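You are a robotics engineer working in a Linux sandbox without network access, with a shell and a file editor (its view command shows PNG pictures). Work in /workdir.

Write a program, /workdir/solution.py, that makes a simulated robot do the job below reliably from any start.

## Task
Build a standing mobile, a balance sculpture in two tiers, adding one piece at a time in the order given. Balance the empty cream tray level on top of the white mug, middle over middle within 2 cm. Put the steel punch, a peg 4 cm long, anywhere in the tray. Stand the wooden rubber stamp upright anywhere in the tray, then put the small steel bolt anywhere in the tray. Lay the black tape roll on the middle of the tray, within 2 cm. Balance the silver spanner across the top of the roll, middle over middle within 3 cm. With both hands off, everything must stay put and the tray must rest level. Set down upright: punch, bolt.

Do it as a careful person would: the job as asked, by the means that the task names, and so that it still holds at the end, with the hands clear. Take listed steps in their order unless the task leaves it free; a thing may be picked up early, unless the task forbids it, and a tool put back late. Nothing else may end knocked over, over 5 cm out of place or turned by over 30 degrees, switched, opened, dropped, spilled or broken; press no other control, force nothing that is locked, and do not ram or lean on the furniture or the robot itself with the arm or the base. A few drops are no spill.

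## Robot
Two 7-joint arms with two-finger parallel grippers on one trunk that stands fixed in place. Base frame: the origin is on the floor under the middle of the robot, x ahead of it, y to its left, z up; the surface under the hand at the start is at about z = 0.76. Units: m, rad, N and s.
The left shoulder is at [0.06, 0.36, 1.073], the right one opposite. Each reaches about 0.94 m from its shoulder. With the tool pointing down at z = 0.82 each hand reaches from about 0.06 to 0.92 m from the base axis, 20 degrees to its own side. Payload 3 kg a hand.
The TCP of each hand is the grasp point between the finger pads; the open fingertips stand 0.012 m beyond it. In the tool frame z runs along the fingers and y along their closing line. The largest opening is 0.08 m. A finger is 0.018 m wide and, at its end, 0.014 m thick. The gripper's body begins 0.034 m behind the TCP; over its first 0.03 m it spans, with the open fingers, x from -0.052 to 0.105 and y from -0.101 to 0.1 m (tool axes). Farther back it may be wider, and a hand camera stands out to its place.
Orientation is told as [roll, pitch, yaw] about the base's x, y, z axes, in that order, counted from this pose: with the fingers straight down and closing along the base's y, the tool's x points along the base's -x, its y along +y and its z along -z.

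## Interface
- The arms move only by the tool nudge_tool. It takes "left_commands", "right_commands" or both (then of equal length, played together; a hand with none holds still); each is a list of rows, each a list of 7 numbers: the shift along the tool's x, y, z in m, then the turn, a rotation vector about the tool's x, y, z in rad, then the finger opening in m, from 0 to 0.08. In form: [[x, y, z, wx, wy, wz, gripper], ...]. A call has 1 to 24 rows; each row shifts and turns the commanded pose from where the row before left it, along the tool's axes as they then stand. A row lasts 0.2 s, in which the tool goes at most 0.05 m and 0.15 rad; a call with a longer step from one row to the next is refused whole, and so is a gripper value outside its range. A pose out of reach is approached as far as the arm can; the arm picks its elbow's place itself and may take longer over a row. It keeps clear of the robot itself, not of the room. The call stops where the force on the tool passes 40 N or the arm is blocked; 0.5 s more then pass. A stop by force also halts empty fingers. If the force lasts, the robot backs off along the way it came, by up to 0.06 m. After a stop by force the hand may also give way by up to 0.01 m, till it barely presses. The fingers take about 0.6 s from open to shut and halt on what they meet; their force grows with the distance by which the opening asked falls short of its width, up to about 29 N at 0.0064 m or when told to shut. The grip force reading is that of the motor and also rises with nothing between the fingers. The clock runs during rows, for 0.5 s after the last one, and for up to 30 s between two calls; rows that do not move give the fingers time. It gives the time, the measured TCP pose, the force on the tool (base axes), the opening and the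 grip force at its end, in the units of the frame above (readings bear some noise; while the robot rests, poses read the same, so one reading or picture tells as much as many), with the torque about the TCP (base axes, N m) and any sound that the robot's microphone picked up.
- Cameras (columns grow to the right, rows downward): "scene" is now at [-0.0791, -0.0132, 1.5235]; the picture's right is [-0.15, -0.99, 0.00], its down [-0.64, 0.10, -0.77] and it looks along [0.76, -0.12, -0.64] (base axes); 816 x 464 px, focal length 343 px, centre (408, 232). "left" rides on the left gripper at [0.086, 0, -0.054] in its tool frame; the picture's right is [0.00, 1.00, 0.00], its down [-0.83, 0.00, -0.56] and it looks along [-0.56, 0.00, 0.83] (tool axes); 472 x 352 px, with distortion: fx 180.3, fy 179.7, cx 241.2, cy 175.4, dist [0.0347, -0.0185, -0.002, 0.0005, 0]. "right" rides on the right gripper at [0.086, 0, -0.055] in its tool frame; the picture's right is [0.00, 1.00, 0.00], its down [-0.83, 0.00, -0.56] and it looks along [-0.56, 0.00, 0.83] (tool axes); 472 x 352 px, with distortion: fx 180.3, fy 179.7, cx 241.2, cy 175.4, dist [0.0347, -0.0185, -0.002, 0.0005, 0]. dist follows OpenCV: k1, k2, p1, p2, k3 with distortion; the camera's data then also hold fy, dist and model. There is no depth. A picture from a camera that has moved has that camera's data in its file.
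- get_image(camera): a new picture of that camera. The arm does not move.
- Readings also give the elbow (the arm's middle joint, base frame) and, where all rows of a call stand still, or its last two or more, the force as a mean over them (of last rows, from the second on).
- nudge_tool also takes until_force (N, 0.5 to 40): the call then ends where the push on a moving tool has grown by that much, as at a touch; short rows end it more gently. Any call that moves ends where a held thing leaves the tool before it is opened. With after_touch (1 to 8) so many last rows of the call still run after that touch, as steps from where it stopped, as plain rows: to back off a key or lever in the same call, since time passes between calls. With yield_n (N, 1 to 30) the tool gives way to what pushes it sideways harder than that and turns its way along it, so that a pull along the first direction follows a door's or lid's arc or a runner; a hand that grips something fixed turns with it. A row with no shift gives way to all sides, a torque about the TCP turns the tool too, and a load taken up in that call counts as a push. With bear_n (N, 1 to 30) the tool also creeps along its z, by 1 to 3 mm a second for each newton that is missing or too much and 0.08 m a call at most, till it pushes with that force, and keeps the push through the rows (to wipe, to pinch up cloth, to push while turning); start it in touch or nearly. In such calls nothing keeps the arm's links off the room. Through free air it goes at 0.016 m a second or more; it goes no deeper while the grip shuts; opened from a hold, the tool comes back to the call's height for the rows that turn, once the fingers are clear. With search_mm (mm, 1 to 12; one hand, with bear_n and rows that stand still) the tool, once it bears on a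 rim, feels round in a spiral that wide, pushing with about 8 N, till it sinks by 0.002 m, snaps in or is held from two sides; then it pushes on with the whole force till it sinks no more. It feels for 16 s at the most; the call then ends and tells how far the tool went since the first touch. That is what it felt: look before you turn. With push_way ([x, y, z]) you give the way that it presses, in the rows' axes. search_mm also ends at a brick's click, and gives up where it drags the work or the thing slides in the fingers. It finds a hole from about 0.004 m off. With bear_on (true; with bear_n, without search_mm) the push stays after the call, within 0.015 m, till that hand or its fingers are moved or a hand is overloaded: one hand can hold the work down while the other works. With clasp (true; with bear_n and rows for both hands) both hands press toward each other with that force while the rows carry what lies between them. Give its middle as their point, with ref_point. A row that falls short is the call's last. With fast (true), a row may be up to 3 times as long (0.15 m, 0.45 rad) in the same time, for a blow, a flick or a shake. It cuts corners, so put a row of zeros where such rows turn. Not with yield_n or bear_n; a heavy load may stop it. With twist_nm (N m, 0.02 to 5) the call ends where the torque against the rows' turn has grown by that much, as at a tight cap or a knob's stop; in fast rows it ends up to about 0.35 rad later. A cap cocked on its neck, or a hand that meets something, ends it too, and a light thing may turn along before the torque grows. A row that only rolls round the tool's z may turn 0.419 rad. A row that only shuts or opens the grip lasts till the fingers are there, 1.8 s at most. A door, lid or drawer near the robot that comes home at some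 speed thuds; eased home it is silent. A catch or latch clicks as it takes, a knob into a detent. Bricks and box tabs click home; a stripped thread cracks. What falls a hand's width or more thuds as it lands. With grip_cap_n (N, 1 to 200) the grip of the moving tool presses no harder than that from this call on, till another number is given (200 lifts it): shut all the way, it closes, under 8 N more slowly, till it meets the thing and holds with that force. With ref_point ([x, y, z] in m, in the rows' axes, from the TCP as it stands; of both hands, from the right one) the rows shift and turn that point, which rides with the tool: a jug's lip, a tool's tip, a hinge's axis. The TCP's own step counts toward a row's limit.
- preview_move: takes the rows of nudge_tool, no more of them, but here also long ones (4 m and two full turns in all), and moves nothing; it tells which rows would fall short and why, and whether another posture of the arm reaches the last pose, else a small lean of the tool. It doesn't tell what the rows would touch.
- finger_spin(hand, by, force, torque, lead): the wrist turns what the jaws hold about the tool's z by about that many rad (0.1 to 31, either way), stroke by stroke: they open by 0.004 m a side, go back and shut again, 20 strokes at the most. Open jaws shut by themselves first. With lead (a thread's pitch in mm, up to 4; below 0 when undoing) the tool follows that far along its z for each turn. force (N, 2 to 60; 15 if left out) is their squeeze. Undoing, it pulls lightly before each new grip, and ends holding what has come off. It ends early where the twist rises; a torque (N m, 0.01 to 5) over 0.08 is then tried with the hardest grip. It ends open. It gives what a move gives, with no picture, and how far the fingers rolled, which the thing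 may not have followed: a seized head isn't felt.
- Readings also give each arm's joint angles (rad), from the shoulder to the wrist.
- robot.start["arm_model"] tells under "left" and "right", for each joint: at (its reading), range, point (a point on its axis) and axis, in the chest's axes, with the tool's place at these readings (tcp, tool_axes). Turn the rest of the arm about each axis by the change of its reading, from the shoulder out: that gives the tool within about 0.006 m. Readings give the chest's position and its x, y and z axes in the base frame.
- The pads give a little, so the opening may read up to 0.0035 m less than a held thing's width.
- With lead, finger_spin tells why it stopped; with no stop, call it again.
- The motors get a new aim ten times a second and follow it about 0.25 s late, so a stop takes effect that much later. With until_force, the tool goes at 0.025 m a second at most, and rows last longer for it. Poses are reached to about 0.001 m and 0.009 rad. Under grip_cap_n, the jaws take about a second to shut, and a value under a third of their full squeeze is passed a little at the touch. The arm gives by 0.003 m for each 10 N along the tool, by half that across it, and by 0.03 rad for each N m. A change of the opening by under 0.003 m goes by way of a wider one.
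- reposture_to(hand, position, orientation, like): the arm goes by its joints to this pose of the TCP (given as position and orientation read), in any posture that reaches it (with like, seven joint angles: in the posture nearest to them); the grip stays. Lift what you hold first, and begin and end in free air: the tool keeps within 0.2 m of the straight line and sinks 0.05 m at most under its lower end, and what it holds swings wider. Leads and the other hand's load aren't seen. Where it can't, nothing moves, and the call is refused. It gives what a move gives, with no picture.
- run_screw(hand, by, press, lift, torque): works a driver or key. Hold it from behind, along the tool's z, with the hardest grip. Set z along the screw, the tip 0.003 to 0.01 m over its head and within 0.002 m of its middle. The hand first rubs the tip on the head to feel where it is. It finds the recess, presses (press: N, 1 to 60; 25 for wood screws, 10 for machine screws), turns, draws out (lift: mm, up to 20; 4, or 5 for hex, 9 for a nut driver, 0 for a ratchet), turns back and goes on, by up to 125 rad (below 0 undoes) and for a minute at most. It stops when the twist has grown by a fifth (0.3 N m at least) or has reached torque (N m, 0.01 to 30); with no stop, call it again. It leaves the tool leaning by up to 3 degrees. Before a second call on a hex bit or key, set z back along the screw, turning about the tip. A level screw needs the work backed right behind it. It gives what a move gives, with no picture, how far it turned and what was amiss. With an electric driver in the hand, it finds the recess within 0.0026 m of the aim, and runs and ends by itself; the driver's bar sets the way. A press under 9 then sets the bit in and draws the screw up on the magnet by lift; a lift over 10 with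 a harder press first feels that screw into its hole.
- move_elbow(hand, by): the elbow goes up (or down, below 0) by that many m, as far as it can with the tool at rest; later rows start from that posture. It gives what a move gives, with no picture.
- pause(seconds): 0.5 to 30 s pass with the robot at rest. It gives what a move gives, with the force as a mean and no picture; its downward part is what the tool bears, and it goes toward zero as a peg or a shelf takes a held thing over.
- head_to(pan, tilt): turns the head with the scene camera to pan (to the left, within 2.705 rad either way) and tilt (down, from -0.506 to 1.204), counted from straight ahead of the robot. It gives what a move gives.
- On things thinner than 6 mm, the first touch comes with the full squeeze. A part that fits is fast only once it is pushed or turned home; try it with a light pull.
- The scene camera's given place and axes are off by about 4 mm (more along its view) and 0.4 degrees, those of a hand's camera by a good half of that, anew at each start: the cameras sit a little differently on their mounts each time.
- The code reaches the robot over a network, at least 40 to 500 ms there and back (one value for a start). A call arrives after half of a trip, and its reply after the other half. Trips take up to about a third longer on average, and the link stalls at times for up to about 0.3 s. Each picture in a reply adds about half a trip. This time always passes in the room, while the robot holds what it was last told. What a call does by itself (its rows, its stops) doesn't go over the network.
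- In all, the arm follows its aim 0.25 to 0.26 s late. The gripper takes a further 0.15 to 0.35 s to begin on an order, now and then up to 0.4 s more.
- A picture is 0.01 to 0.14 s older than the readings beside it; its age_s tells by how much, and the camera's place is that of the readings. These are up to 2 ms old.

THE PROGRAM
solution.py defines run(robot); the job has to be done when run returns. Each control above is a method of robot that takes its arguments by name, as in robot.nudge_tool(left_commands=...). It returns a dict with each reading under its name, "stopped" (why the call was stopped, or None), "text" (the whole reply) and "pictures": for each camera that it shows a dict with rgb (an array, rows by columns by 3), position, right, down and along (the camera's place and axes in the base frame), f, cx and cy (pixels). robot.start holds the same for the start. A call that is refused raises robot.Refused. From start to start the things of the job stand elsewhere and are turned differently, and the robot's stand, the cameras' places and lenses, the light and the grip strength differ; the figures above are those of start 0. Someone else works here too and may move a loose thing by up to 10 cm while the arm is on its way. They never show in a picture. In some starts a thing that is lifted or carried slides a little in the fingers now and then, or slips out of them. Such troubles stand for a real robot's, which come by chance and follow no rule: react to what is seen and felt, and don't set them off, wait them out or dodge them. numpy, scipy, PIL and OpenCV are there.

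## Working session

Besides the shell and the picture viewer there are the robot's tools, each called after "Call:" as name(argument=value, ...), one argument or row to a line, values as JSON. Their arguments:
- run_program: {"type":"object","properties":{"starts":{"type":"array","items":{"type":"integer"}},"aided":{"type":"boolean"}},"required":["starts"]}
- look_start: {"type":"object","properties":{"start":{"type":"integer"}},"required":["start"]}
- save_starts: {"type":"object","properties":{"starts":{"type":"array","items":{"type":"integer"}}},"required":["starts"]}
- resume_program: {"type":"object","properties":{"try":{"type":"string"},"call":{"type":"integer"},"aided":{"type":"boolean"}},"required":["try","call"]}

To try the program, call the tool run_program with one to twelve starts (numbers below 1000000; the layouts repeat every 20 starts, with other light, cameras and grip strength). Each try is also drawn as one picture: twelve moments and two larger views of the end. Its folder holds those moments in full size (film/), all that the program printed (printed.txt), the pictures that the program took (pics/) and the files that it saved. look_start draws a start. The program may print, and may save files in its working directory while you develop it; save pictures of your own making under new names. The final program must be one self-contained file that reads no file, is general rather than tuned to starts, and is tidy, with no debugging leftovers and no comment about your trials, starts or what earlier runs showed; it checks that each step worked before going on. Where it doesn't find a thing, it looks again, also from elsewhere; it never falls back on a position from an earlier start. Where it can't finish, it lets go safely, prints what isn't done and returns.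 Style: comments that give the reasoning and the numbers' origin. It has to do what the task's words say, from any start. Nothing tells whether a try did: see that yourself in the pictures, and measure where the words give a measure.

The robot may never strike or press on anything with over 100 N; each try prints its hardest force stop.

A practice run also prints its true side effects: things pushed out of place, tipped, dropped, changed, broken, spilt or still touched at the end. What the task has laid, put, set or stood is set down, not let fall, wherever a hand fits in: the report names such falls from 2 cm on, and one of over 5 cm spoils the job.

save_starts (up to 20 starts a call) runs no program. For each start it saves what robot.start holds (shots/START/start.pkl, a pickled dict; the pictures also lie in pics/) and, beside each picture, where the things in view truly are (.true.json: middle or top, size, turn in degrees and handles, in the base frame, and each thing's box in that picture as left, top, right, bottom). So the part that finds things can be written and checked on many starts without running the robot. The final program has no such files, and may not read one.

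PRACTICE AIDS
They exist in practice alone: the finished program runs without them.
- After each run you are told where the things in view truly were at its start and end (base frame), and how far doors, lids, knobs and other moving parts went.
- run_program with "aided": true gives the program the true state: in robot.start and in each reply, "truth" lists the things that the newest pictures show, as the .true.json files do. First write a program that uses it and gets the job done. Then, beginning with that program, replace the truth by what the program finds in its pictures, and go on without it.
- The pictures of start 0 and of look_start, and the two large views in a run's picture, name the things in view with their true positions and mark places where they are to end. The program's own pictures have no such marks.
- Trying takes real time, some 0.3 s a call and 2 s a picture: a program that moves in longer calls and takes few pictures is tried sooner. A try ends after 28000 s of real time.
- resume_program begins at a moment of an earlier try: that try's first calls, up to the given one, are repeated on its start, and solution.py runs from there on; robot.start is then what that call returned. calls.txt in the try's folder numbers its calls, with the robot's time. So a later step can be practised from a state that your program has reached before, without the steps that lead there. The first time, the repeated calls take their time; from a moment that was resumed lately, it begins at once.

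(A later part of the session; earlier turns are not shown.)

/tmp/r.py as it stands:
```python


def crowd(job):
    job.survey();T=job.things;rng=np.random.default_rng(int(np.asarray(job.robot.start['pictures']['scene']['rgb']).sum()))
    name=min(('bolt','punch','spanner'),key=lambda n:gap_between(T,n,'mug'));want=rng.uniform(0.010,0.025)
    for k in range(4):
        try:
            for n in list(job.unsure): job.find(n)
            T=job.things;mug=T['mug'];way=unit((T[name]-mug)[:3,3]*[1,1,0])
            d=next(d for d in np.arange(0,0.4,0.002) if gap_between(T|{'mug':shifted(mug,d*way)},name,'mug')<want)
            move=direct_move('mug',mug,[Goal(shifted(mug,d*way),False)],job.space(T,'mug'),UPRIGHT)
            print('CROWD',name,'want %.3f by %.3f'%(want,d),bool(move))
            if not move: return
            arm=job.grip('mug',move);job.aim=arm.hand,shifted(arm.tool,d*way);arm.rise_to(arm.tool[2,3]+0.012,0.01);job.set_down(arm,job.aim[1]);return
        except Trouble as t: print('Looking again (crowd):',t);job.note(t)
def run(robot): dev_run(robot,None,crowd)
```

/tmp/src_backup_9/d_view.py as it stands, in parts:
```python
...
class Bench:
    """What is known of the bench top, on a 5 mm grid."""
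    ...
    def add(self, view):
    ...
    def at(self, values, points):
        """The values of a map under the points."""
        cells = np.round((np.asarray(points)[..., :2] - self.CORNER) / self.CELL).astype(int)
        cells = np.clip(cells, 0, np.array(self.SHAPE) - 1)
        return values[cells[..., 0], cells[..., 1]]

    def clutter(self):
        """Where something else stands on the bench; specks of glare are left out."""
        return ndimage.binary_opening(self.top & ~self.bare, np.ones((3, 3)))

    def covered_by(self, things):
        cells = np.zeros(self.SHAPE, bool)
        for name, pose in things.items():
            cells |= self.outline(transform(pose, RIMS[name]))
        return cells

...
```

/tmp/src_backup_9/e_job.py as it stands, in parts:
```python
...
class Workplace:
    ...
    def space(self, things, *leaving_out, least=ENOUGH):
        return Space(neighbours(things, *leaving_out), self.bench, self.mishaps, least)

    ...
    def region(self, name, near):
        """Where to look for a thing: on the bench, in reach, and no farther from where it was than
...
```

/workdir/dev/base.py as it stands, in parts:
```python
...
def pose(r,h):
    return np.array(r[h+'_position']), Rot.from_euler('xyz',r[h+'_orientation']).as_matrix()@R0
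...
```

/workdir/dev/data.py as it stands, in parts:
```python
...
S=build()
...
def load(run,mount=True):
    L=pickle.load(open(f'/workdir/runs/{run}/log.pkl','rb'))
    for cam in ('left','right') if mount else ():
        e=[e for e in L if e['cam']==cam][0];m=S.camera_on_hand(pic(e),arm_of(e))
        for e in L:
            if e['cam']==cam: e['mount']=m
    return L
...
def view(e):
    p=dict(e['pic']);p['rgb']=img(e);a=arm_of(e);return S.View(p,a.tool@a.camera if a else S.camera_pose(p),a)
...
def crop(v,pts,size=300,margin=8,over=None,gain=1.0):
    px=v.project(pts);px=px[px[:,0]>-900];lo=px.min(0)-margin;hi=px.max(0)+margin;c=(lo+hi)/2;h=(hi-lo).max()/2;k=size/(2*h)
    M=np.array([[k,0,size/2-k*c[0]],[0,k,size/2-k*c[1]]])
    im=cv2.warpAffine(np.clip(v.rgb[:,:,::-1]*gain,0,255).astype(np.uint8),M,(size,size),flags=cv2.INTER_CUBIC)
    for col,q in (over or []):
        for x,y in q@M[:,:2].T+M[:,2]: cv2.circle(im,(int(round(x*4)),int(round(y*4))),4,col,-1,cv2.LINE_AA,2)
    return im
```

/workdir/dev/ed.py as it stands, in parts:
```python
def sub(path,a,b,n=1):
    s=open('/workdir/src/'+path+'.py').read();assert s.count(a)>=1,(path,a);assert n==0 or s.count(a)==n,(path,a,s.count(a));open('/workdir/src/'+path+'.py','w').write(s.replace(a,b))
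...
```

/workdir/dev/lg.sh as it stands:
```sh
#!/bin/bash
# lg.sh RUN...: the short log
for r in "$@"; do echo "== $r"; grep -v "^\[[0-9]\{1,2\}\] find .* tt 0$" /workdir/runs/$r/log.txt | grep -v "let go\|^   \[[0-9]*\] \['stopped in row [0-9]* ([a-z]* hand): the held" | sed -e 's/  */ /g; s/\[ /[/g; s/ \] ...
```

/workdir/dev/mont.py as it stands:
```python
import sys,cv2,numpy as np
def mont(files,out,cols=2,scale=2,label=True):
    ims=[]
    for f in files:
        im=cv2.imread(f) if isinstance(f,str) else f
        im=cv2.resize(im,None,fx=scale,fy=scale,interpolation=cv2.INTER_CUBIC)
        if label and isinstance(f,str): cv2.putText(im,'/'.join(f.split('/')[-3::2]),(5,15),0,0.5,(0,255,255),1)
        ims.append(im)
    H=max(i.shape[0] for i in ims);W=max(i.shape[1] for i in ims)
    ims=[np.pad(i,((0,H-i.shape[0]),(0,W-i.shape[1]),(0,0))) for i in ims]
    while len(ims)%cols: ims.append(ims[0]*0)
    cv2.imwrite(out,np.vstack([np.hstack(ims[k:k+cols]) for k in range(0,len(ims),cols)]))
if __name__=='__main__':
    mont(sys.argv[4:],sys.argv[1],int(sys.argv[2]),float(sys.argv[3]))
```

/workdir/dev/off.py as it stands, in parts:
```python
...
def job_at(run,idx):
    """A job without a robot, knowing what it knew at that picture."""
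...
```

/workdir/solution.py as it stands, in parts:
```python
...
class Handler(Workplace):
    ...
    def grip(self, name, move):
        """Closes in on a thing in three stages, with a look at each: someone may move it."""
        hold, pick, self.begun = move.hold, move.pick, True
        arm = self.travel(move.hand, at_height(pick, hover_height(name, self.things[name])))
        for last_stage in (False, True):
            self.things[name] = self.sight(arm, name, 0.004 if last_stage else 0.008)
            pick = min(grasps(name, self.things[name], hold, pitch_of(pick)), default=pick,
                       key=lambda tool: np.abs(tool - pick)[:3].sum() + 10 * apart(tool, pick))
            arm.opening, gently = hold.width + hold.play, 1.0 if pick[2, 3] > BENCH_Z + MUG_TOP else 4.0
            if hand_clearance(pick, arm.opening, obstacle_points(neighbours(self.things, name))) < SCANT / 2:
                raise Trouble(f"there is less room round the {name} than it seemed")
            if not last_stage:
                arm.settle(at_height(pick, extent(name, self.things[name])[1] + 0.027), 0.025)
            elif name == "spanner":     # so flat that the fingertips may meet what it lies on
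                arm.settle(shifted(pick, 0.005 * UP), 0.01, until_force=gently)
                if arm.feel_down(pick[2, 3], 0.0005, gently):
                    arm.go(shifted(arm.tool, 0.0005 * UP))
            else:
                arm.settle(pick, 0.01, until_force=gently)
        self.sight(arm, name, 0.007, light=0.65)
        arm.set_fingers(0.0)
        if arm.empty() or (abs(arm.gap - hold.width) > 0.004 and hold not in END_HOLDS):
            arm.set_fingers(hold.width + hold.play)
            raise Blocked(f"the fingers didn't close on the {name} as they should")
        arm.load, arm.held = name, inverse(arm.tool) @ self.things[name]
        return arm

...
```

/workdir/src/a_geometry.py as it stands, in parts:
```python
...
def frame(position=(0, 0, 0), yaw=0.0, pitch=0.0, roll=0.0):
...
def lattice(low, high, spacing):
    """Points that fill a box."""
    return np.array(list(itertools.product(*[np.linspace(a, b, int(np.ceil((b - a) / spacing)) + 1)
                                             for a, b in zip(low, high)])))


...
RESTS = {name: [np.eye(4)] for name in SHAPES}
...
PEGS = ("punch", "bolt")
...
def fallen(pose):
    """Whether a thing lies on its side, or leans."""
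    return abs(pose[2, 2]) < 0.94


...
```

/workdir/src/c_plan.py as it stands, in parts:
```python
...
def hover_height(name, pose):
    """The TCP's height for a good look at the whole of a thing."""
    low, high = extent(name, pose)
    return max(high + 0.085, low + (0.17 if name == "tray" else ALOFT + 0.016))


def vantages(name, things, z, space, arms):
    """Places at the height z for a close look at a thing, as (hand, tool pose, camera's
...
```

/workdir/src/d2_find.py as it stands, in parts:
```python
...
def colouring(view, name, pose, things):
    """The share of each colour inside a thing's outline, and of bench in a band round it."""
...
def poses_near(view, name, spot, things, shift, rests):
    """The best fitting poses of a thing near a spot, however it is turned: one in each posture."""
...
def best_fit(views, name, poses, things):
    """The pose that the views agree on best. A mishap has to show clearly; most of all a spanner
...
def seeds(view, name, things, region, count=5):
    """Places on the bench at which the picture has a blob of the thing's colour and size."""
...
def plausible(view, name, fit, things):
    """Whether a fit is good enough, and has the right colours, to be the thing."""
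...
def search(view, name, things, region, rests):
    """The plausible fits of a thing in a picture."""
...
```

Call:
look_start(
  start=154,
)

```text
time: 0.0
left_position: [0.632, 0.1346, 1.0793]
left_orientation: [0.0, 0.0, 0.002]
left_ft_force: [0.3, 0.2, -0.5]
left_moment: [0.01, 0.01, 0.02]
left_finger_gap: 0.0799
left_grip_force: 0.0
left_joint angles: [0.302, 0.197, 0.079, 1.792, -0.017, 1.154, 0.387]
left_elbow: [0.1939, 0.3106, 1.3664]
right_position: [0.498, -0.2485, 1.0519]
right_orientation: [0.0, 0.0, 0.0]
right_ft_force: [-0.6, -0.1, -0.1]
right_moment: [0.04, 0.0, -0.01]
right_finger_gap: 0.0801
right_grip_force: 0.1
right_joint angles: [0.106, -0.267, 0.138, 2.412, 0.044, 0.993, 0.215]
right_elbow: [0.0528, -0.3477, 1.3971]
chest position: [0.0001, 0.0001, 1.073]
chest axes: [[1.0, 0.0004, 0.0], [-0.0004, 1.0, 0.0], [0.0, 0.0, 1.0]]
head pan, tilt: [-0.143, 0.712]
pictures: runs/032_start154/pics/000_scene.png, runs/032_start154/pics/000_right.png, runs/032_start154/pics/000_left.png
```

```bash
cd /workdir/dev; W=160 ./lg.sh 031_start155 031_start157 031_start158 031_start161 | grep -v "set_down\|find .* pics [0-9]*-[0-9]* $"
```

```text
== 031_start155
[31] take tray right 0.032 pick [0.631 -0.548 0.779] yaw 0 -> [0.677 -0.234 0.874] yaw 0
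! the tray slipped out of the hand.
 [41] pic 19 hand at [0.631 -0.549 0.805]
[47] take tray right 0.032 pick [0.632 -0.55 0.779] yaw 1 -> [0.677 -0.234 0.874] yaw 0
! the tray slipped out of the hand.
 [59] pic 25 hand at [0.631 -0.55 0.86]
[65] take tray right 0.032 pick [0.633 -0.571 0.779] yaw 1 -> [0.677 -0.234 0.874] yaw -0
! the tray slipped out of the hand.
 [78] pic 31 hand at [0.631 -0.571 0.86]
[84] take tray right 0.032 pick [0.632 -0.588 0.779] yaw 0 -> [0.677 -0.234 0.874] yaw -0
[109] take punch right 0.026 pick [0.48 -0.002 0.788] yaw -0 -> [0.759 -0.142 0.887] yaw -0
[136] take stamp left 0.034 pick [0.654 0.263 0.815] yaw -56 -> [0.597 -0.142 0.914] yaw 0
[161] take bolt right 0.023 pick [0.637 0.105 0.781] yaw 75 -> [0.739 -0.198 0.88] yaw 75
[190] take roll left 0.018 pick [0.788 0.105 0.794] yaw -120 -> [0.666 -0.096 0.893] yaw -165
[216] take spanner left 0.031 pick [0.518 0.346 0.773] yaw -90 -> [0.54 0.2 0.773] yaw -90
[238] take spanner right 0.015 pick [0.54 0.199 0.773] yaw 90 -> [0.678 -0.141 0.917] yaw 90
LEFT [] cpu 89
== 031_start157
[30] take stamp left 0.026 pick [0.489 -0.009 0.815] yaw -14 -> [0.69 0.29 0.815] yaw -30
[49] take spanner left 0.024 pick [0.408 0.061 0.773] yaw -90 -> [0.51 0.47 0.773] yaw -90
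! the spanner isn't where it was.
 [55] pic 23 hand at [0.408 0.06 0.795]
[60] take spanner left 0.022 pick [0.447 0.009 0.773] yaw -90 -> [0.51 0.47 0.773] yaw -90
! the spanner slipped out of the hand.
 [70] pic 28 hand at [0.447 0.006 0.792]
[74] take spanner left 0.022 pick [0.447 0.009 0.773] yaw -90 -> [0.51 0.47 0.773] yaw -90
[96] take roll left 0.026 pick [0.695 0.109 0.794] yaw -90 -> [0.769 0.146 0.794] yaw -60
[117] take tray right 0.033 pick [0.525 -0.456 0.779] yaw 0 -> [0.584 -0.113 0.874] yaw -15
[143] take punch left 0.024 pick [0.535 0.262 0.788] yaw -15 -> [0.685 -0.044 0.887] yaw -15
[169] take stamp left 0.034 pick [0.69 0.29 0.815] yaw -16 -> [0.529 -0.002 0.914] yaw -15
[193] take bolt right 0.023 pick [0.475 0.194 0.781] yaw 75 -> [0.681 0.015 0.88] yaw 75
! the bolt slipped out of the hand.
 [208] pic 67 hand at [0.657 0.119 0.909]
[231] take bolt left 0.018 pick [0.612 0.138 0.776] yaw -112 pitch -0.55 -> [0.624 0.254 0.776] yaw -135 pitch -0.55
! the left hand was stopped in row 6 (left hand): the force on the tool changed by as much as was asked; the commanded pose now lies on the row's line, as far a
 [239] pic 76 hand at [0.613 0.139 0.775]
[256] take bolt left -0.001 pick [0.614 0.138 0.775] yaw -105 pitch -0.30 -> [0.624 0.254 0.775] yaw -135 pitch -0.30
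! something near the bolt isn't where it was.
 [261] pic 83 hand at [0.613 0.138 0.881]
[264] take bolt left -0.001 pick [0.614 0.138 0.775] yaw -105 pitch -0.30 -> [0.624 0.254 0.775] yaw -135 pitch -0.30
[283] take bolt left 0.018 pick [0.624 0.254 0.776] yaw 44 pitch -0.55 -> [0.636 0.266 0.782] yaw 45 pitch 0.98
[306] take bolt left 0.023 pick [0.633 0.263 0.781] yaw -105 -> [0.652 -0.092 0.88] yaw -105
[331] take roll left 0.028 pick [0.785 0.21 0.794] yaw 30 -> [0.642 0.011 0.893] yaw -45
[352] take spanner left 0.015 pick [0.511 0.473 0.773] yaw -89 -> [0.61 -0.021 0.917] yaw -104
LEFT [] cpu 161
== 031_start158
[28] take bolt right 0.023 pick [0.523 -0.01 0.781] yaw -60 -> [0.78 -0.13 0.781] yaw 45
! something near the bolt isn't where it was.
 [32] pic 16 hand at [0.525 -0.01 0.883]
[36] take bolt right 0.028 pick [0.523 -0.01 0.781] yaw 90 -> [0.54 0.02 0.781] yaw 60
[65] take tray right 0.032 pick [0.541 -0.411 0.779] yaw -180 -> [0.619 -0.076 0.874] yaw -0
! the tray isn't where it was.
 [71] pic 27 hand at [0.538 -0.411 0.812]
[77] take tray right 0.032 pick [0.539 -0.412 0.779] yaw -180 -> [0.619 -0.076 0.874] yaw -0
[107] take punch left 0.020 pick [0.553 0.13 0.788] yaw -15 -> [0.533 -0.169 0.887] yaw -0
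[132] take stamp right 0.034 pick [0.629 0.107 0.815] yaw 25 -> [0.695 -0.168 0.914] yaw 0
[162] take bolt left 0.023 pick [0.539 0.021 0.781] yaw -75 -> [0.553 -0.112 0.88] yaw -90
[188] take roll left 0.020 pick [0.793 0.237 0.794] yaw 15 -> [0.626 -0.122 0.893] yaw -15
[214] take spanner right 0.016 pick [0.478 0.164 0.773] yaw 90 -> [0.614 -0.166 0.917] yaw 90
LEFT [] cpu 102
== 031_start161
[28] take bolt left 0.029 pick [0.713 0.075 0.781] yaw 45 -> [0.6 0.14 0.781] yaw -60
[52] take tray right 0.032 pick [0.573 -0.429 0.779] yaw -180 -> [0.661 -0.024 0.874] yaw -15
! the tray isn't where it was.
 [57] pic 24 hand at [0.574 -0.43 0.812]
[63] take tray right 0.034 pick [0.602 -0.48 0.779] yaw -0 -> [0.613 -0.204 0.874] yaw -15
[88] take punch left 0.022 pick [0.63 0.27 0.788] yaw -30 pitch 0.45 -> [0.63 0.23 0.788] yaw -30 pitch 0.45
[107] take punch left 0.022 pick [0.63 0.231 0.788] yaw -15 -> [0.56 -0.094 0.887] yaw -15
[126] take stamp left 0.028 pick [0.58 0.319 0.815] yaw -31 -> [0.57 0.23 0.815] yaw -30
[146] take stamp right 0.028 pick [0.569 0.231 0.815] yaw 90 -> [0.717 -0.136 0.914] yaw -15
[167] take bolt right 0.023 pick [0.599 0.14 0.781] yaw 45 -> [0.565 -0.153 0.88] yaw 60
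[188] take roll left 0.027 pick [0.774 0.232 0.794] yaw -165 -> [0.625 -0.069 0.893] yaw -165
[212] take spanner left 0.015 pick [0.66 0.458 0.773] yaw -90 -> [0.637 -0.115 0.917] yaw -105
LEFT [] cpu 101
```

View /workdir/runs/032_start154/pics/000_scene.png

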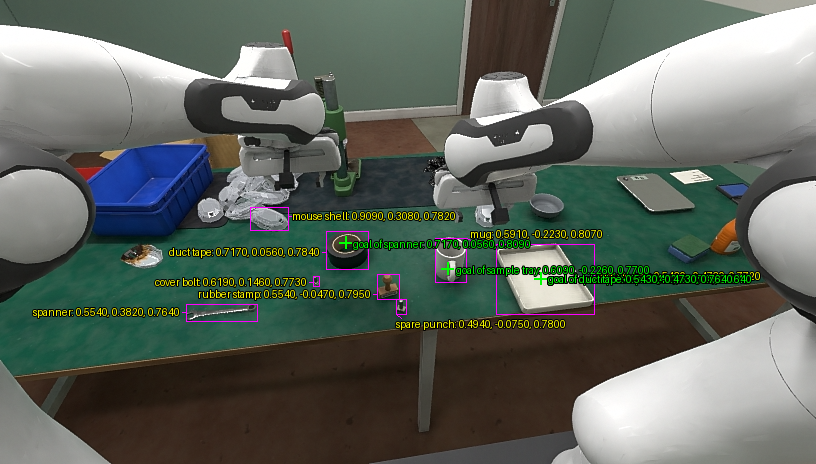

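```bash
cd /workdir/dev; python - <<'E'
from ed import *
sub(J,'''            elif name == "spanner":     # so flat that the fingertips may meet what it lies on
''','''            elif name == "spanner" or (name in PEGS and fallen(self.things[name])):
                # These are so flat that the fingertips may meet what they lie on.
''')
E
cat ../src/y_inject.py; cat lo3.py | head -60; cat off.py; cat data.py
```

```text
def inject_run(robot,chance=0.5,most=6,names=STEPS,where='any',tip=0.0):
    rng=np.random.default_rng(int(np.asarray(robot.start['pictures']['scene']['rgb']).sum()))
    st=dict(load=None,left=None,count=0,done=set())
    def hook(tap,f,kw):
        hand='left' if 'left_commands' in kw else 'right';arm=tap.job.arms[hand];key=hand+'_commands';rows=kw[key]
        if arm.load is None or rows[0][6]>0: st['load']=None;return f(**kw)
        if st['load'] is None:
            st['load']=arm.load;st['left']=None
            if arm.load in names and arm.load not in st['done'] and st['count']<most and rng.random()<chance:
                st['left']=int(rng.integers(*{'any':(5,60),'early':(5,35),'late':(30,65)}[where]))
        if st['left'] is None or 'until_force' in kw or st['left']>len(rows):
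            if st['left'] is not None: st['left']-=len(rows)
            return f(**kw)
        k=max(st['left'],1);st['left']=None;st['count']+=1;st['done'].add(arm.load)
        if rng.random()<tip and arm.load in PIECES[:3] and apart(arm.tool,tap.job.things['mug'])>0.24:
            a=rng.uniform(0,2*np.pi);w=[0.13*np.cos(a)*0.6,0.13*np.sin(a),0];n=6
            f(**{key:[[0,0,-0.01,0,0,0,0]]*2+[[0,0,0,*w,0]]*n})
            f(**{key:[[0]*6+[arm.gap+0.015]]*2});r=f(**{key:[[0,0,0,*(-np.array(w)).tolist(),0]]*n})
            print('INJECT tipped',arm.load,'at',np.round(r[hand+'_position'],3))
            return dict(r,stopped='the held thing left the tool')
        rows=[list(r) for r in rows[:k+3]]
        for r in rows[k-1:]: r[6]=arm.gap+0.01
        f(**{key:rows});r=f(**{key:[[0]*7]*2})
        print('INJECT',arm.load,'at',np.round(r[hand+'_position'],3))
        return dict(r,stopped='the held thing left the tool')
    dev_run(robot,hook)


def stress_run(robot,names,zone=(0.02,0.13),rounds=4,salt=0):
    """Drops the named pieces at a random distance from the mug, again and again."""
    rng=np.random.default_rng(salt+int(np.asarray(robot.start['pictures']['scene']['rgb']).sum()))
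    st={}
    def arm_next():
        st['name']=names[int(rng.integers(len(names)))];st['at']=rng.uniform(*zone)+(0.03 if st['name']=='roll' else 0.05 if st['name']=='tray' else 0)
    arm_next()
    def hook(tap,f,kw):
        hand='left' if 'left_commands' in kw else 'right';job=tap.job;arm=job.arms[hand];key=hand+'_commands';rows=kw[key]
        if arm.load is None or arm.load!=st['name'] or rows[0][6]>0 or job.aim[1][2,3]<0.86 or apart(arm.tool@arm.held,job.things['mug'])<st['at']-0.01: return f(**kw)
        p=arm.tool.copy()
        for k,r in enumerate(rows):
            d=frame(r[:3]);d[:3,:3]=Rotation.from_rotvec(r[3:6]).as_matrix();p=p@d
            if apart(p@arm.held,job.things['mug'])<st['at']: break
        else: return f(**kw)
        st['name']=None
        f(**{key:rows[:k+1]});f(**{key:[[0]*6+[arm.gap+0.008]]*2});r=f(**{key:[[0]*7]*2})
        print('INJECT',arm.load,'%.3f from the mug'%apart(p@arm.held,job.things['mug']),'z %.3f'%extent(arm.load,p@arm.held)[0]);st['show']=1
        return dict(r,stopped='the held thing left the tool')
    plain=Job.work;note=Job.note
    def noted(job,t):
        note(job,t)
        if st.pop('show',0):
            job.robot.truth.clear();job.robot.get_image(camera='scene');m=job.things['mug'][:3,3]
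            print('STATE',' '.join('%s%s/%s'%(n,np.round((p[:3,3]-m)*1000).astype(int),t) for n,(p,t) in job.robot.truth.items() if t>3 or n in names or p[2,3]>0.8 and n=='tray'))
    def work(job):
        for k in range(rounds):
            plain(job)
            print('ROUND',k,'left',job.to_do())
            if job.to_do() or k==rounds-1: return
            arm_next();job.checked=job.taken_down=False;job.stuck.clear();job.mishaps.clear();name=st['name'];st['name']=None
            for n in STEPS[STEPS.index(name):][::-1]:
                for _ in range(5):
                    try:
                        for a in job.arms.values():
                            if a.load: job.put_down(a)
                        for u in [u for u in STEPS if u in job.unsure]: job.find(u)
                        if raised(n,job.things[n]): job.move_aside(n)
                        break
                    except Trouble as t: print('Looking again (reset):',t);job.note(t)
            st['name']=name
    Job.work=work;Job.note=noted
    dev_run(robot,hook)
from off import *
import time
ims=[]
for a in sys.argv[2:]:
    run,idx=a.split(':');idx=[int(i) for i in idx.split(',')]
    job=job_at(run,idx[0]);L=job.L;job.unsure={'spanner'};K=job.known()
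    k=max(i for i,e in enumerate(L[:idx[0]]) if e['tag'].startswith('noted'));t=[t for t in L[k]['truth'] if t['name']=='spanner'][0];c=np.array(t['centre'])
    for i in idx:
        V=[view(L[i])];t0=time.time()
        P=S.lodged_poses(V,K,S.middle('spanner',L[i]['things']['spanner']));f=S.best_fit(V,'spanner',P,K);p=f.pose
        print(run,i,L[i]['tag'][-7:],'%.0f s'%(time.time()-t0),'err',np.round((S.transform(p,0.0042*S.UP)-c)*1000),'tilt',round(np.degrees(S.tilt_of(p))),t['tilt'],'score %.2f seen %.2f'%f[:2],S.plausible(V[-1],'spanner',f,K),flush=True)
        v=V[0];pts,d,ok=S.edges(v,'spanner',p,S.screen(v.eye,'spanner',p,K))
        im=crop(v,S.transform(K['tray'],S.lattice((-.12,-.13,-.09),(.12,.13,.05),0.3)),310,0,over=[((0,0,255),v.project(pts[ok])),((255,0,0),v.project(pts[~ok])),((0,255,255),v.project(c[None]))]);cv2.putText(im,f'{run[-2:]}:{i}',(3,14),0,0.5,(0,255,255));ims.append(im)
mont(ims,f'/workdir/view/{sys.argv[1]}.png',4,1.0)
from data import *
np.set_printoptions(precision=3,suppress=True,linewidth=150)
class Stop(Exception): pass
def job_at(run,idx):
    """A job without a robot, knowing what it knew at that picture."""
    L=load(run)
    class R: pass
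    r=R();r.start=dict(L[0]['read'],pictures={e['cam']:pic(e) for e in L[:3]})
    r.get_image=lambda camera: r.start;job=S.Job(r)
    for e in L[3:idx+1]:
        if e['cam']!='scene' or True: job.bench.add(view(e))
    for a in job.arms.values(): a.read(L[idx]['read'])
    job.things=dict(L[idx]['things']);job.L=L
    def transfer(name,move,goals): print('transfer',name,move.hand,round(move.score,3),move.pick[:3,3],np.degrees(S.yaw_of(move.pick)).round(),round(S.pitch_of(move.pick),2),'->',move.place[:3,3],np.degrees(S.yaw_of(move.place)).round(),round(S.pitch_of(move.place),2))
    job.transfer=transfer
    return job
import sys,pickle,cv2,glob,os,numpy as np
sys.path.insert(0,'/workdir/dev')
from mont import mont
import types
def build(parts=('a_geometry','d_view','d2_find','b_arm','c_plan','e_job','x_aided')):
    m=types.ModuleType('S');src=''.join(open(f'/workdir/src/{p}.py').read() for p in parts)
    open('/tmp/S_build.py','w').write(src);exec(compile(src,'/tmp/S_build.py','exec'),m.__dict__);return m
S=build()
RUNS=sorted(os.path.basename(os.path.dirname(p)) for p in glob.glob('/workdir/runs/*/log.pkl'))
def pic(e): return dict(e['pic'],rgb=img(e))
def load(run,mount=True):
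    L=pickle.load(open(f'/workdir/runs/{run}/log.pkl','rb'))
    for cam in ('left','right') if mount else ():
        e=[e for e in L if e['cam']==cam][0];m=S.camera_on_hand(pic(e),arm_of(e))
        for e in L:
            if e['cam']==cam: e['mount']=m
    return L
def img(e): return cv2.imdecode(e['pic']['rgb'],1)
class A: pass
def arm_of(e):
    if e['cam']=='scene': return None
    a=A();h=e['cam'];r=e['read'];ro,pi,ya=r[h+'_orientation']
    a.tool=S.frame(r[h+'_position'],ya,pi,ro)@S.FINGERS_DOWN;a.gap=r[h+'_finger_gap'];a.hand=h;a.camera=e.get('mount');return a
def view(e):
    p=dict(e['pic']);p['rgb']=img(e);a=arm_of(e);return S.View(p,a.tool@a.camera if a else S.camera_pose(p),a)
def truth(e): return S.true_poses(e['truth'])
def crop(v,pts,size=300,margin=8,over=None,gain=1.0):
    px=v.project(pts);px=px[px[:,0]>-900];lo=px.min(0)-margin;hi=px.max(0)+margin;c=(lo+hi)/2;h=(hi-lo).max()/2;k=size/(2*h)
    M=np.array([[k,0,size/2-k*c[0]],[0,k,size/2-k*c[1]]])
    im=cv2.warpAffine(np.clip(v.rgb[:,:,::-1]*gain,0,255).astype(np.uint8),M,(size,size),flags=cv2.INTER_CUBIC)
    for col,q in (over or []):
        for x,y in q@M[:,:2].T+M[:,2]: cv2.circle(im,(int(round(x*4)),int(round(y*4))),4,col,-1,cv2.LINE_AA,2)
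    return im
```

```bash
cd /workdir; echo "def run(robot): stress_run(robot,['spanner'],(0.03,0.15),4,salt=7)" > /tmp/r.py; ./build.sh src/x_aided.py src/y_inject.py /tmp/r.py
```

```text
(no output)
```

Call:
run_program(
  starts=[60,61,62,63,64,65],
  aided=true,
)

```text
start 60: the program ran to its end; ended at 3744 s after 1472 calls; force stops 0; side effects: spanner tipped; picture: runs/033_start60/film.png
truly, at the start (base frame, m): sample tray middle [0.605, -0.278, 0.772], turned 90.0 degrees; mug middle [0.655, 0.006, 0.807], turned 63.0 degrees; spare punch middle [0.61, 0.329, 0.78], turned 40.0 degrees; sample tray top [0.605, -0.278, 0.764], turned 90.0 degrees; rubber stamp middle [0.635, 0.277, 0.795], turned 139.0 degrees; cover bolt middle [0.553, -0.096, 0.773], turned 37.0 degrees; duct tape middle [0.833, 0.154, 0.784], turned -178.0 degrees; spanner middle [0.503, 0.381, 0.764], turned 90.0 degrees; mouse shell middle [0.84, -0.411, 0.774], turned -17.0 degrees; mouse shell middle [0.909, 0.308, 0.782], turned 62.0 degrees
truly, at the end (base frame, m): sample tray middle [0.647, -0.009, 0.867], turned 165.0 degrees; mug middle [0.655, 0.006, 0.807], turned 63.0 degrees; spare punch middle [0.669, 0.07, 0.879], turned 75.0 degrees; rubber stamp middle [0.626, -0.086, 0.894], turned -15.0 degrees; cover bolt middle [0.608, 0.062, 0.872], turned 39.0 degrees; duct tape middle [0.648, -0.011, 0.883], turned 89.0 degrees; spanner middle [0.648, -0.009, 0.909], turned 164.0 degrees
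truly, parts that move: press ram slides from 0 (shut) to 31 (open) mm: 0 at the start, 0 to 0 on the way, 0 at the end; press lever turns from 0 (shut) to 110 (open) degrees: -0 at the start, -0 to -0 on the way, -0 at the end; tally counter key slides from 0 (shut) to 7 (open) mm: -0 at the start, -0 to -0 on the way, -0 at the end; tally counter zeroing knob turns from 0 (shut) to 36000 (open) degrees: 0 at the start, 0 to 0 on the way, 0 at the end
Stuck: the spanner can't be moved from where it is.
Stuck: the spanner can't be moved from where it is.
LEFT [] cpu 1427 troubles 20

start 61: the program ran to its end; ended at 3021 s after 1100 calls; force stops 0; side effects: spanner tipped; spanner was dropped, not set down; picture: runs/033_start61/film.png
truly, at the start (base frame, m): sample tray middle [0.573, -0.336, 0.772], turned 90.0 degrees; mug middle [0.644, -0.097, 0.807], turned 68.0 degrees; spare punch middle [0.63, 0.27, 0.78], turned 92.0 degrees; sample tray top [0.573, -0.336, 0.764], turned 90.0 degrees; rubber stamp middle [0.58, 0.318, 0.795], turned 179.0 degrees; cover bolt middle [0.714, 0.076, 0.773], turned 6.0 degrees; duct tape middle [0.787, 0.186, 0.784], turned -173.0 degrees; spanner middle [0.66, 0.458, 0.764], turned 90.0 degrees; mouse shell middle [0.89, -0.361, 0.774], turned -17.0 degrees
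truly, at the end (base frame, m): sample tray middle [0.639, -0.114, 0.867], turned 150.0 degrees; mug middle [0.644, -0.097, 0.807], turned 68.0 degrees; spare punch middle [0.68, -0.04, 0.879], turned 106.0 degrees; sample tray top [0.639, -0.114, 0.859], turned 150.0 degrees; rubber stamp middle [0.596, -0.185, 0.894], turned 149.0 degrees; cover bolt middle [0.62, -0.034, 0.873], turned -174.0 degrees; duct tape middle [0.632, -0.431, 0.784], turned -60.0 degrees; spanner middle [0.67, -0.049, 0.873], turned 148.0 degrees
truly, parts that move: tally counter key slides from 0 (shut) to 7 (open) mm: -0 at the start, -0 to -0 on the way, -0 at the end; tally counter zeroing knob turns from 0 (shut) to 36000 (open) degrees: 0 at the start, 0 to 0 on the way, 0 at the end
Stuck: the spanner can't be moved from where it is.
Stuck: the spanner can't be moved from where it is.
Stuck: the spanner can't be moved from where it is.
Stuck: the bolt can't be found.
LEFT ['bolt', 'roll', 'spanner'] cpu 1109 troubles 7

start 62: the program ran to its end; ended at 2762 s after 815 calls; force stops 0; side effects: none; picture: runs/033_start62/film.png
truly, at the start (base frame, m): sample tray middle [0.537, -0.407, 0.772], turned 90.0 degrees; mug middle [0.603, -0.02, 0.807], turned -69.0 degrees; spare punch middle [0.556, 0.187, 0.78], turned 13.0 degrees; sample tray top [0.537, -0.407, 0.764], turned 90.0 degrees; rubber stamp middle [0.548, 0.322, 0.795], turned 174.0 degrees; cover bolt middle [0.515, -0.143, 0.773], turned -22.0 degrees; duct tape middle [0.833, 0.205, 0.784], turned 90.0 degrees; spanner middle [0.591, 0.441, 0.764], turned 90.0 degrees
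truly, at the end (base frame, m): sample tray middle [0.595, -0.002, 0.867], turned -105.0 degrees; spare punch middle [0.517, 0.019, 0.879], turned 88.0 degrees; rubber stamp middle [0.673, -0.021, 0.894], turned -105.0 degrees; cover bolt middle [0.521, -0.041, 0.872], turned -22.0 degrees; duct tape middle [0.594, -0.001, 0.883], turned 45.0 degrees; spanner middle [0.594, -0.002, 0.909], turned 75.0 degrees; sponge middle [0.58, -0.9, 0.776]; degreaser spray trigger middle [0.585, -1.06, 0.94], turned to -0.0 degrees (shut 0.0, open 20.0)
truly, parts that move: tally counter key slides from 0 (shut) to 7 (open) mm: -0 at the start, -0 to -0 on the way, -0 at the end; tally counter zeroing knob turns from 0 (shut) to 36000 (open) degrees: 0 at the start, 0 to 0 on the way, 0 at the end; degreaser spray trigger turns from 0 (shut) to 20 (open) degrees: -0 at the start, -0 to -0 on the way, -0 at the end
LEFT [] cpu 1641 troubles 15

start 63: the program ran to its end; ended at 1890 s after 497 calls; force stops 0; side effects: spanner was dropped, not set down; picture: runs/033_start63/film.png
truly, at the start (base frame, m): sample tray middle [0.536, -0.456, 0.772], turned 90.0 degrees; mug middle [0.478, -0.153, 0.807], turned -130.0 degrees; spare punch middle [0.467, 0.028, 0.78], turned 96.0 degrees; sample tray top [0.536, -0.456, 0.764], turned 90.0 degrees; rubber stamp middle [0.621, 0.119, 0.795], turned 159.0 degrees; cover bolt middle [0.451, 0.181, 0.773], turned 160.0 degrees; duct tape middle [0.76, 0.094, 0.784], turned 0.0 degrees; spanner middle [0.531, 0.158, 0.764], turned 90.0 degrees; mouse shell middle [0.79, -0.361, 0.774], turned -17.0 degrees; mouse shell middle [0.859, 0.358, 0.782], turned 62.0 degrees
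truly, at the end (base frame, m): sample tray middle [0.492, -0.14, 0.867], turned 60.0 degrees; mug middle [0.478, -0.153, 0.807], turned -130.0 degrees; spare punch middle [0.423, -0.099, 0.879], turned 109.0 degrees; sample tray top [0.492, -0.14, 0.859], turned 60.0 degrees; rubber stamp middle [0.561, -0.179, 0.894], turned -120.0 degrees; cover bolt middle [0.689, -0.009, 0.773], turned -169.0 degrees; duct tape middle [0.599, 0.139, 0.784], turned -74.0 degrees; spanner middle [0.66, -0.089, 0.764], turned 130.0 degrees; sponge middle [0.53, -0.9, 0.776]; degreaser spray trigger middle [0.536, -1.06, 0.94], turned to -0.0 degrees (shut 0.0, open 20.0); degreaser spray middle [0.53, -1.03, 0.872], turned 100.0 degrees
truly, parts that move: tally counter zeroing knob turns from 0 (shut) to 36000 (open) degrees: 0 at the start, 0 to 0 on the way, 0 at the end; tally counter key slides from 0 (shut) to 7 (open) mm: -0 at the start, -0 to -0 on the way, -0 at the end; degreaser spray trigger turns from 0 (shut) to 20 (open) degrees: -0 at the start, -0 to -0 on the way, -0 at the end
Stuck: the spanner can't be moved from where it is.
Stuck: the spanner has no place to be put down.
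LEFT ['tray', 'punch', 'stamp', 'bolt', 'roll', 'spanner'] cpu 1058 troubles 9

start 64: the program ran to its end; ended at 210 s after 69 calls; force stops 0; side effects: none; picture: runs/033_start64/film.png
truly, at the start (base frame, m): sample tray middle [0.51, -0.358, 0.772], turned 90.0 degrees; mug middle [0.487, 0.121, 0.807], turned -171.0 degrees; spare punch middle [0.408, 0.255, 0.78], turned 2.0 degrees; sample tray top [0.51, -0.358, 0.764], turned 90.0 degrees; rubber stamp middle [0.411, 0.345, 0.795], turned -30.0 degrees; cover bolt middle [0.422, 0.027, 0.773], turned -166.0 degrees; duct tape middle [0.741, 0.137, 0.784], turned 96.0 degrees; spanner middle [0.595, 0.488, 0.764], turned 90.0 degrees; mouse shell middle [0.79, -0.311, 0.774], turned -17.0 degrees; button insert middle [0.896, -0.253, 0.798], turned 172.0 degrees; mouse shell middle [0.859, 0.408, 0.782], turned 62.0 degrees; button insert middle [0.906, -0.204, 0.78], turned 133.0 degrees; button insert middle [0.898, -0.238, 0.773], turned -106.0 degrees; button insert middle [0.901, -0.176, 0.768], turned -2.0 degrees
truly, at the end (base frame, m): sample tray middle [0.51, -0.358, 0.772], turned 90.0 degrees; mug middle [0.487, 0.121, 0.807], turned -171.0 degrees; spare punch middle [0.408, 0.255, 0.78], turned 2.0 degrees; sample tray top [0.51, -0.358, 0.764], turned 90.0 degrees; rubber stamp middle [0.411, 0.345, 0.795], turned -30.0 degrees; cover bolt middle [0.422, 0.027, 0.773], turned -166.0 degrees; duct tape middle [0.741, 0.137, 0.784], turned 96.0 degrees; spanner middle [0.595, 0.488, 0.764], turned 90.0 degrees; degreaser spray trigger middle [0.536, -1.01, 0.94], turned to -0.0 degrees (shut 0.0, open 20.0); sponge middle [0.53, -0.85, 0.776]; degreaser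 spray middle [0.53, -0.98, 0.872], turned 100.0 degrees
truly, parts that move: tally counter key slides from 0 (shut) to 7 (open) mm: -0 at the start, -0 to -0 on the way, -0 at the end; tally counter zeroing knob turns from 0 (shut) to 36000 (open) degrees: 0 at the start, 0 to 0 on the way, 0 at the end; bench scale tare button slides from 0 (shut) to 2 (open) mm: -0 at the start, -0 to -0 on the way, -0 at the end; degreaser spray trigger turns from 0 (shut) to 20 (open) degrees: -0 at the start, -0 to -0 on the way, -0 at the end
Stuck: the punch can't be found.
LEFT ['tray', 'punch', 'stamp', 'bolt', 'roll', 'spanner'] cpu 71 troubles 0

start 65: the program ran to its end; ended at 2208 s after 717 calls; force stops 0; side effects: spanner was dropped, not set down; picture: runs/033_start65/film.png
truly, at the start (base frame, m): sample tray middle [0.601, -0.386, 0.772], turned 90.0 degrees; mug middle [0.597, 0.027, 0.807], turned 35.0 degrees; spare punch middle [0.462, 0.237, 0.78], turned -173.0 degrees; sample tray top [0.601, -0.386, 0.764], turned 90.0 degrees; rubber stamp middle [0.595, 0.257, 0.795], turned 165.0 degrees; cover bolt middle [0.482, 0.288, 0.773], turned -93.0 degrees; duct tape middle [0.713, 0.167, 0.784], turned -1.0 degrees; spanner middle [0.547, 0.382, 0.764], turned 90.0 degrees; mouse shell middle [0.84, -0.361, 0.774], turned -17.0 degrees; button insert middle [0.946, -0.303, 0.798], turned 172.0 degrees; button insert middle [0.951, -0.226, 0.768], turned -2.0 degrees; button insert middle [0.956, -0.254, 0.78], turned 133.0 degrees
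truly, at the end (base frame, m): sample tray middle [0.661, 0.47, 0.772], turned 45.0 degrees; mug middle [0.597, 0.027, 0.807], turned 35.0 degrees; spare punch middle [0.751, -0.19, 0.78], turned -114.0 degrees; sample tray top [0.661, 0.47, 0.764], turned 45.0 degrees; rubber stamp middle [0.537, 0.261, 0.795], turned -106.0 degrees; cover bolt middle [0.719, 0.2, 0.773], turned -49.0 degrees; duct tape middle [0.599, -0.281, 0.784], turned 135.0 degrees; spanner middle [0.602, 0.191, 0.764], turned -73.0 degrees; sponge middle [0.58, -0.9, 0.776]; degreaser spray trigger middle [0.586, -1.06, 0.94], turned to -0.0 degrees (shut 0.0, open 20.0)
truly, parts that move: tally counter key slides from 0 (shut) to 7 (open) mm: -0 at the start, -0 to -0 on the way, -0 at the end; degreaser spray trigger turns from 0 (shut) to 20 (open) degrees: -0 at the start, -0 to -0 on the way, -0 at the end
Stuck: the spanner can't be moved from where it is.
LEFT ['tray', 'punch', 'stamp', 'bolt', 'roll', 'spanner'] cpu 845 troubles 47
```

```bash
cd /workdir/dev; export OMP_NUM_THREADS=1; W=160 ./lg.sh 033_start64; python - <<'E'
from data import *
L=load('033_start64')
for i,e in enumerate(L):
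    if i>2: print(i,e['cam'],e['tag'],np.round(e['things']['punch'][:3,3],3) if 'punch' in e['things'] else '')
E
```

```text
== 033_start64
[15] find tray pics 9-9 at [0.511 -0.358 0.76] tilt 0 | err [1 0 0] tt 0
[17] find mug pics 10-10 at [0.506 0.124 0.76] tilt 0 | err [0 0 0] tt 0
[19] find roll pics 11-11 at [0.742 0.138 0.76] tilt 0 | err [1 1 0] tt 0
[23] find stamp pics 12-12 at [0.411 0.346 0.76] tilt 0 | err [0 1 0] tt 0
[25] find spanner pics 13-13 at [0.596 0.49 0.76] tilt 0 | err [1 2 0] tt 1
Stuck: the punch can't be found.
ROUND 0 left ['tray', 'punch', 'stamp', 'bolt', 'roll', 'spanner']
LEFT ['tray', 'punch', 'stamp', 'bolt', 'roll', 'spanner'] cpu 71
3 scene __init__ __init__ 
4 scene head_view survey 
5 left wide_view survey 
6 left wide_view survey 
7 right wide_view survey 
8 right wide_view survey 
9 right close_view:tray find 
10 right close_view:mug find 
11 right close_view:roll find 
12 left close_view:stamp find 
13 left close_view:spanner find 
14 right close_view:punch find [ 0.928 -0.473  0.76 ]
15 right wide_view looks_around 
16 right wide_view looks_around 
17 scene head_view looks_around 
18 left wide_view looks_around 
19 left wide_view looks_around 
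20 right wide_view looks_around 
21 right wide_view looks_around 
22 right wide_view looks_around 
23 left wide_view looks_around 
24 left wide_view looks_around 
25 left wide_view looks_around 
26 right wide_view looks_around 
27 right close_view:punch find [ 0.929 -0.473  0.76 ]
28 right wide_view looks_around 
29 left wide_view looks_around 
30 left wide_view looks_around 
```

```bash
cd /workdir/dev; export OMP_NUM_THREADS=1; cat > /tmp/a.py <<'E'
from off import *
job=job_at('033_start64',13);L=job.L
job.things={k:v for k,v in L[14]['things'].items() if k!='punch'}
for n in job.things: job.bench.bare|=job.bench.covered_by({n:job.things[n]})
p=np.array([0.408,0.255,0.76]);b=np.array([0.422,0.027,0.76])
from scipy import ndimage
crow=ndimage.uniform_filter(job.bench.clutter().astype(float),15)
print('top',job.bench.at(job.bench.top,p),'crowding',job.bench.at(crow,p),job.bench.at(crow,b),'region',job.bench.at(job.region('punch',None),p))
ims=[]
reg=job.region('punch',None)
for i in (4,5,6,7,8,12,18,19,23,24,25,29):
    v=view(L[i]);sd=S.seeds(v,'punch',job.things,reg)
    near=[np.round(s,3) for s in sd if np.linalg.norm(s-p)<0.03]
    f=S.best_fit([v],'punch',list(S.poses_near(v,'punch',p,job.things,0.014,S.RESTS['punch'][:1])),job.things)
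    col=S.colouring(v,'punch',f.pose,job.things)
    print(i,near,np.round(f.pose[:3,3]-p,3),'%.2f %.2f'%f[:2],S.plausible(v,'punch',f,job.things),'pale %.2f around %.2f'%(col[0]['pale'],col[1]))
    try: ims.append(crop(v,p+S.lattice((-.05,-.05,0),(.05,.05,.04),1),230,0))
    except Exception: pass
m=np.dstack([job.bench.top*255,job.bench.clutter()*255,reg*255]).astype(np.uint8)[100:260,200:360]
ims.append(cv2.resize(m,(230,230),interpolation=0))
mont(ims,'/workdir/view/m.png',5,1.0)
E
cp /tmp/a.py t_a.py; python t_a.py
```

```text
top True crowding 0.0 0.0 region True
4 [array([0.405, 0.255, 0.76 ])] [0.007 0.002 0.   ] 0.32 1.00 True pale 0.75 around 0.76
5 [array([0.41, 0.25, 0.76])] [ 0.002 -0.     0.   ] 0.59 1.00 True pale 0.73 around 0.67
6 [array([0.415, 0.265, 0.76 ])] [0.001 0.002 0.   ] 0.64 0.44 True pale 0.52 around 1.00
7 [array([0.415, 0.24 , 0.76 ])] [0.004 0.    0.   ] 0.53 1.00 True pale 0.47 around 0.62
8 [] [0. 0. 0.] 0.00 0.00 False pale 0.00 around 0.00
12 [array([0.405, 0.26 , 0.76 ])] [-0.     0.002  0.   ] 0.68 1.00 True pale 0.80 around 0.79
18 [array([0.4  , 0.265, 0.76 ]), array([0.41, 0.24, 0.76])] [-0.001  0.001  0.   ] 0.64 1.00 True pale 0.61 around 0.79
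19 [array([0.41 , 0.255, 0.76 ])] [ 0.002 -0.001  0.   ] 0.48 1.00 True pale 0.88 around 0.76
23 [] [0. 0. 0.] 0.00 0.00 False pale 0.00 around 0.00
24 [] [0. 0. 0.] 0.00 0.00 False pale 0.00 around 0.00
25 [] [0. 0. 0.] 0.00 0.00 False pale 0.00 around 0.00
29 [array([0.415, 0.265, 0.76 ])] [0.    0.001 0.   ] 0.61 0.42 True pale 0.52 around 1.00/workdir/dev/data.py:28: RuntimeWarning: divide by zero encountered in scalar divide
  px=v.project(pts);px=px[px[:,0]>-900];lo=px.min(0)-margin;hi=px.max(0)+margin;c=(lo+hi)/2;h=(hi-lo).max()/2;k=size/(2*h)
```

View /workdir/view/m.png

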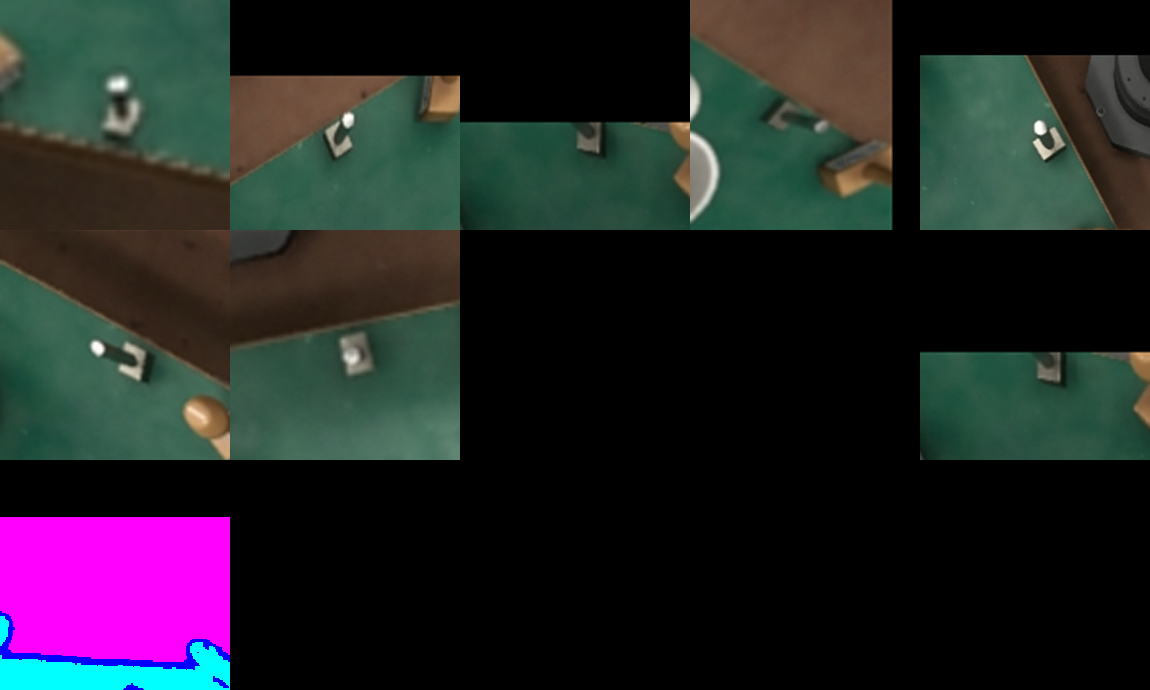

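```bash
cd /workdir/dev; export OMP_NUM_THREADS=1; cat > t_a.py <<'E'
from off import *
job=job_at('033_start64',13);L=job.L
job.things={k:v for k,v in L[14]['things'].items() if k!='punch'}
p=np.array([0.408,0.255,0.76])
reg=job.region('punch',None)
for i in (4,5,6,7,8):
    print(i,[(np.round(f.pose[:3,3],3),round(float(f.score),2)) for f in S.search(view(L[i]),'punch',job.things,reg,S.RESTS['punch'][:1])])
job.things['punch']=S.frame(p)
print(len(S.vantages('punch',job.things,S.hover_height('punch',job.things['punch']),job.space(job.things),job.arms)))
ims=[]
for i in range(3,14):
    b=S.Bench();b.add(view(L[i]));ims.append(np.dstack([b.top*255,b.bare*255,b.bare*0]).astype(np.uint8))
ims.append(np.dstack([job.bench.top*255,job.bench.bare*255,reg*255]).astype(np.uint8))
mont(ims,'/workdir/view/m.png',4,0.6)
E
python t_a.py
```

```text
4 []
5 [(array([0.41 , 0.254, 0.76 ]), 0.59)]
6 [(array([0.409, 0.257, 0.76 ]), 0.64)]
7 [(array([0.411, 0.255, 0.76 ]), 0.53)]
8 [(array([ 0.928, -0.473,  0.76 ]), 0.42)]
87
```

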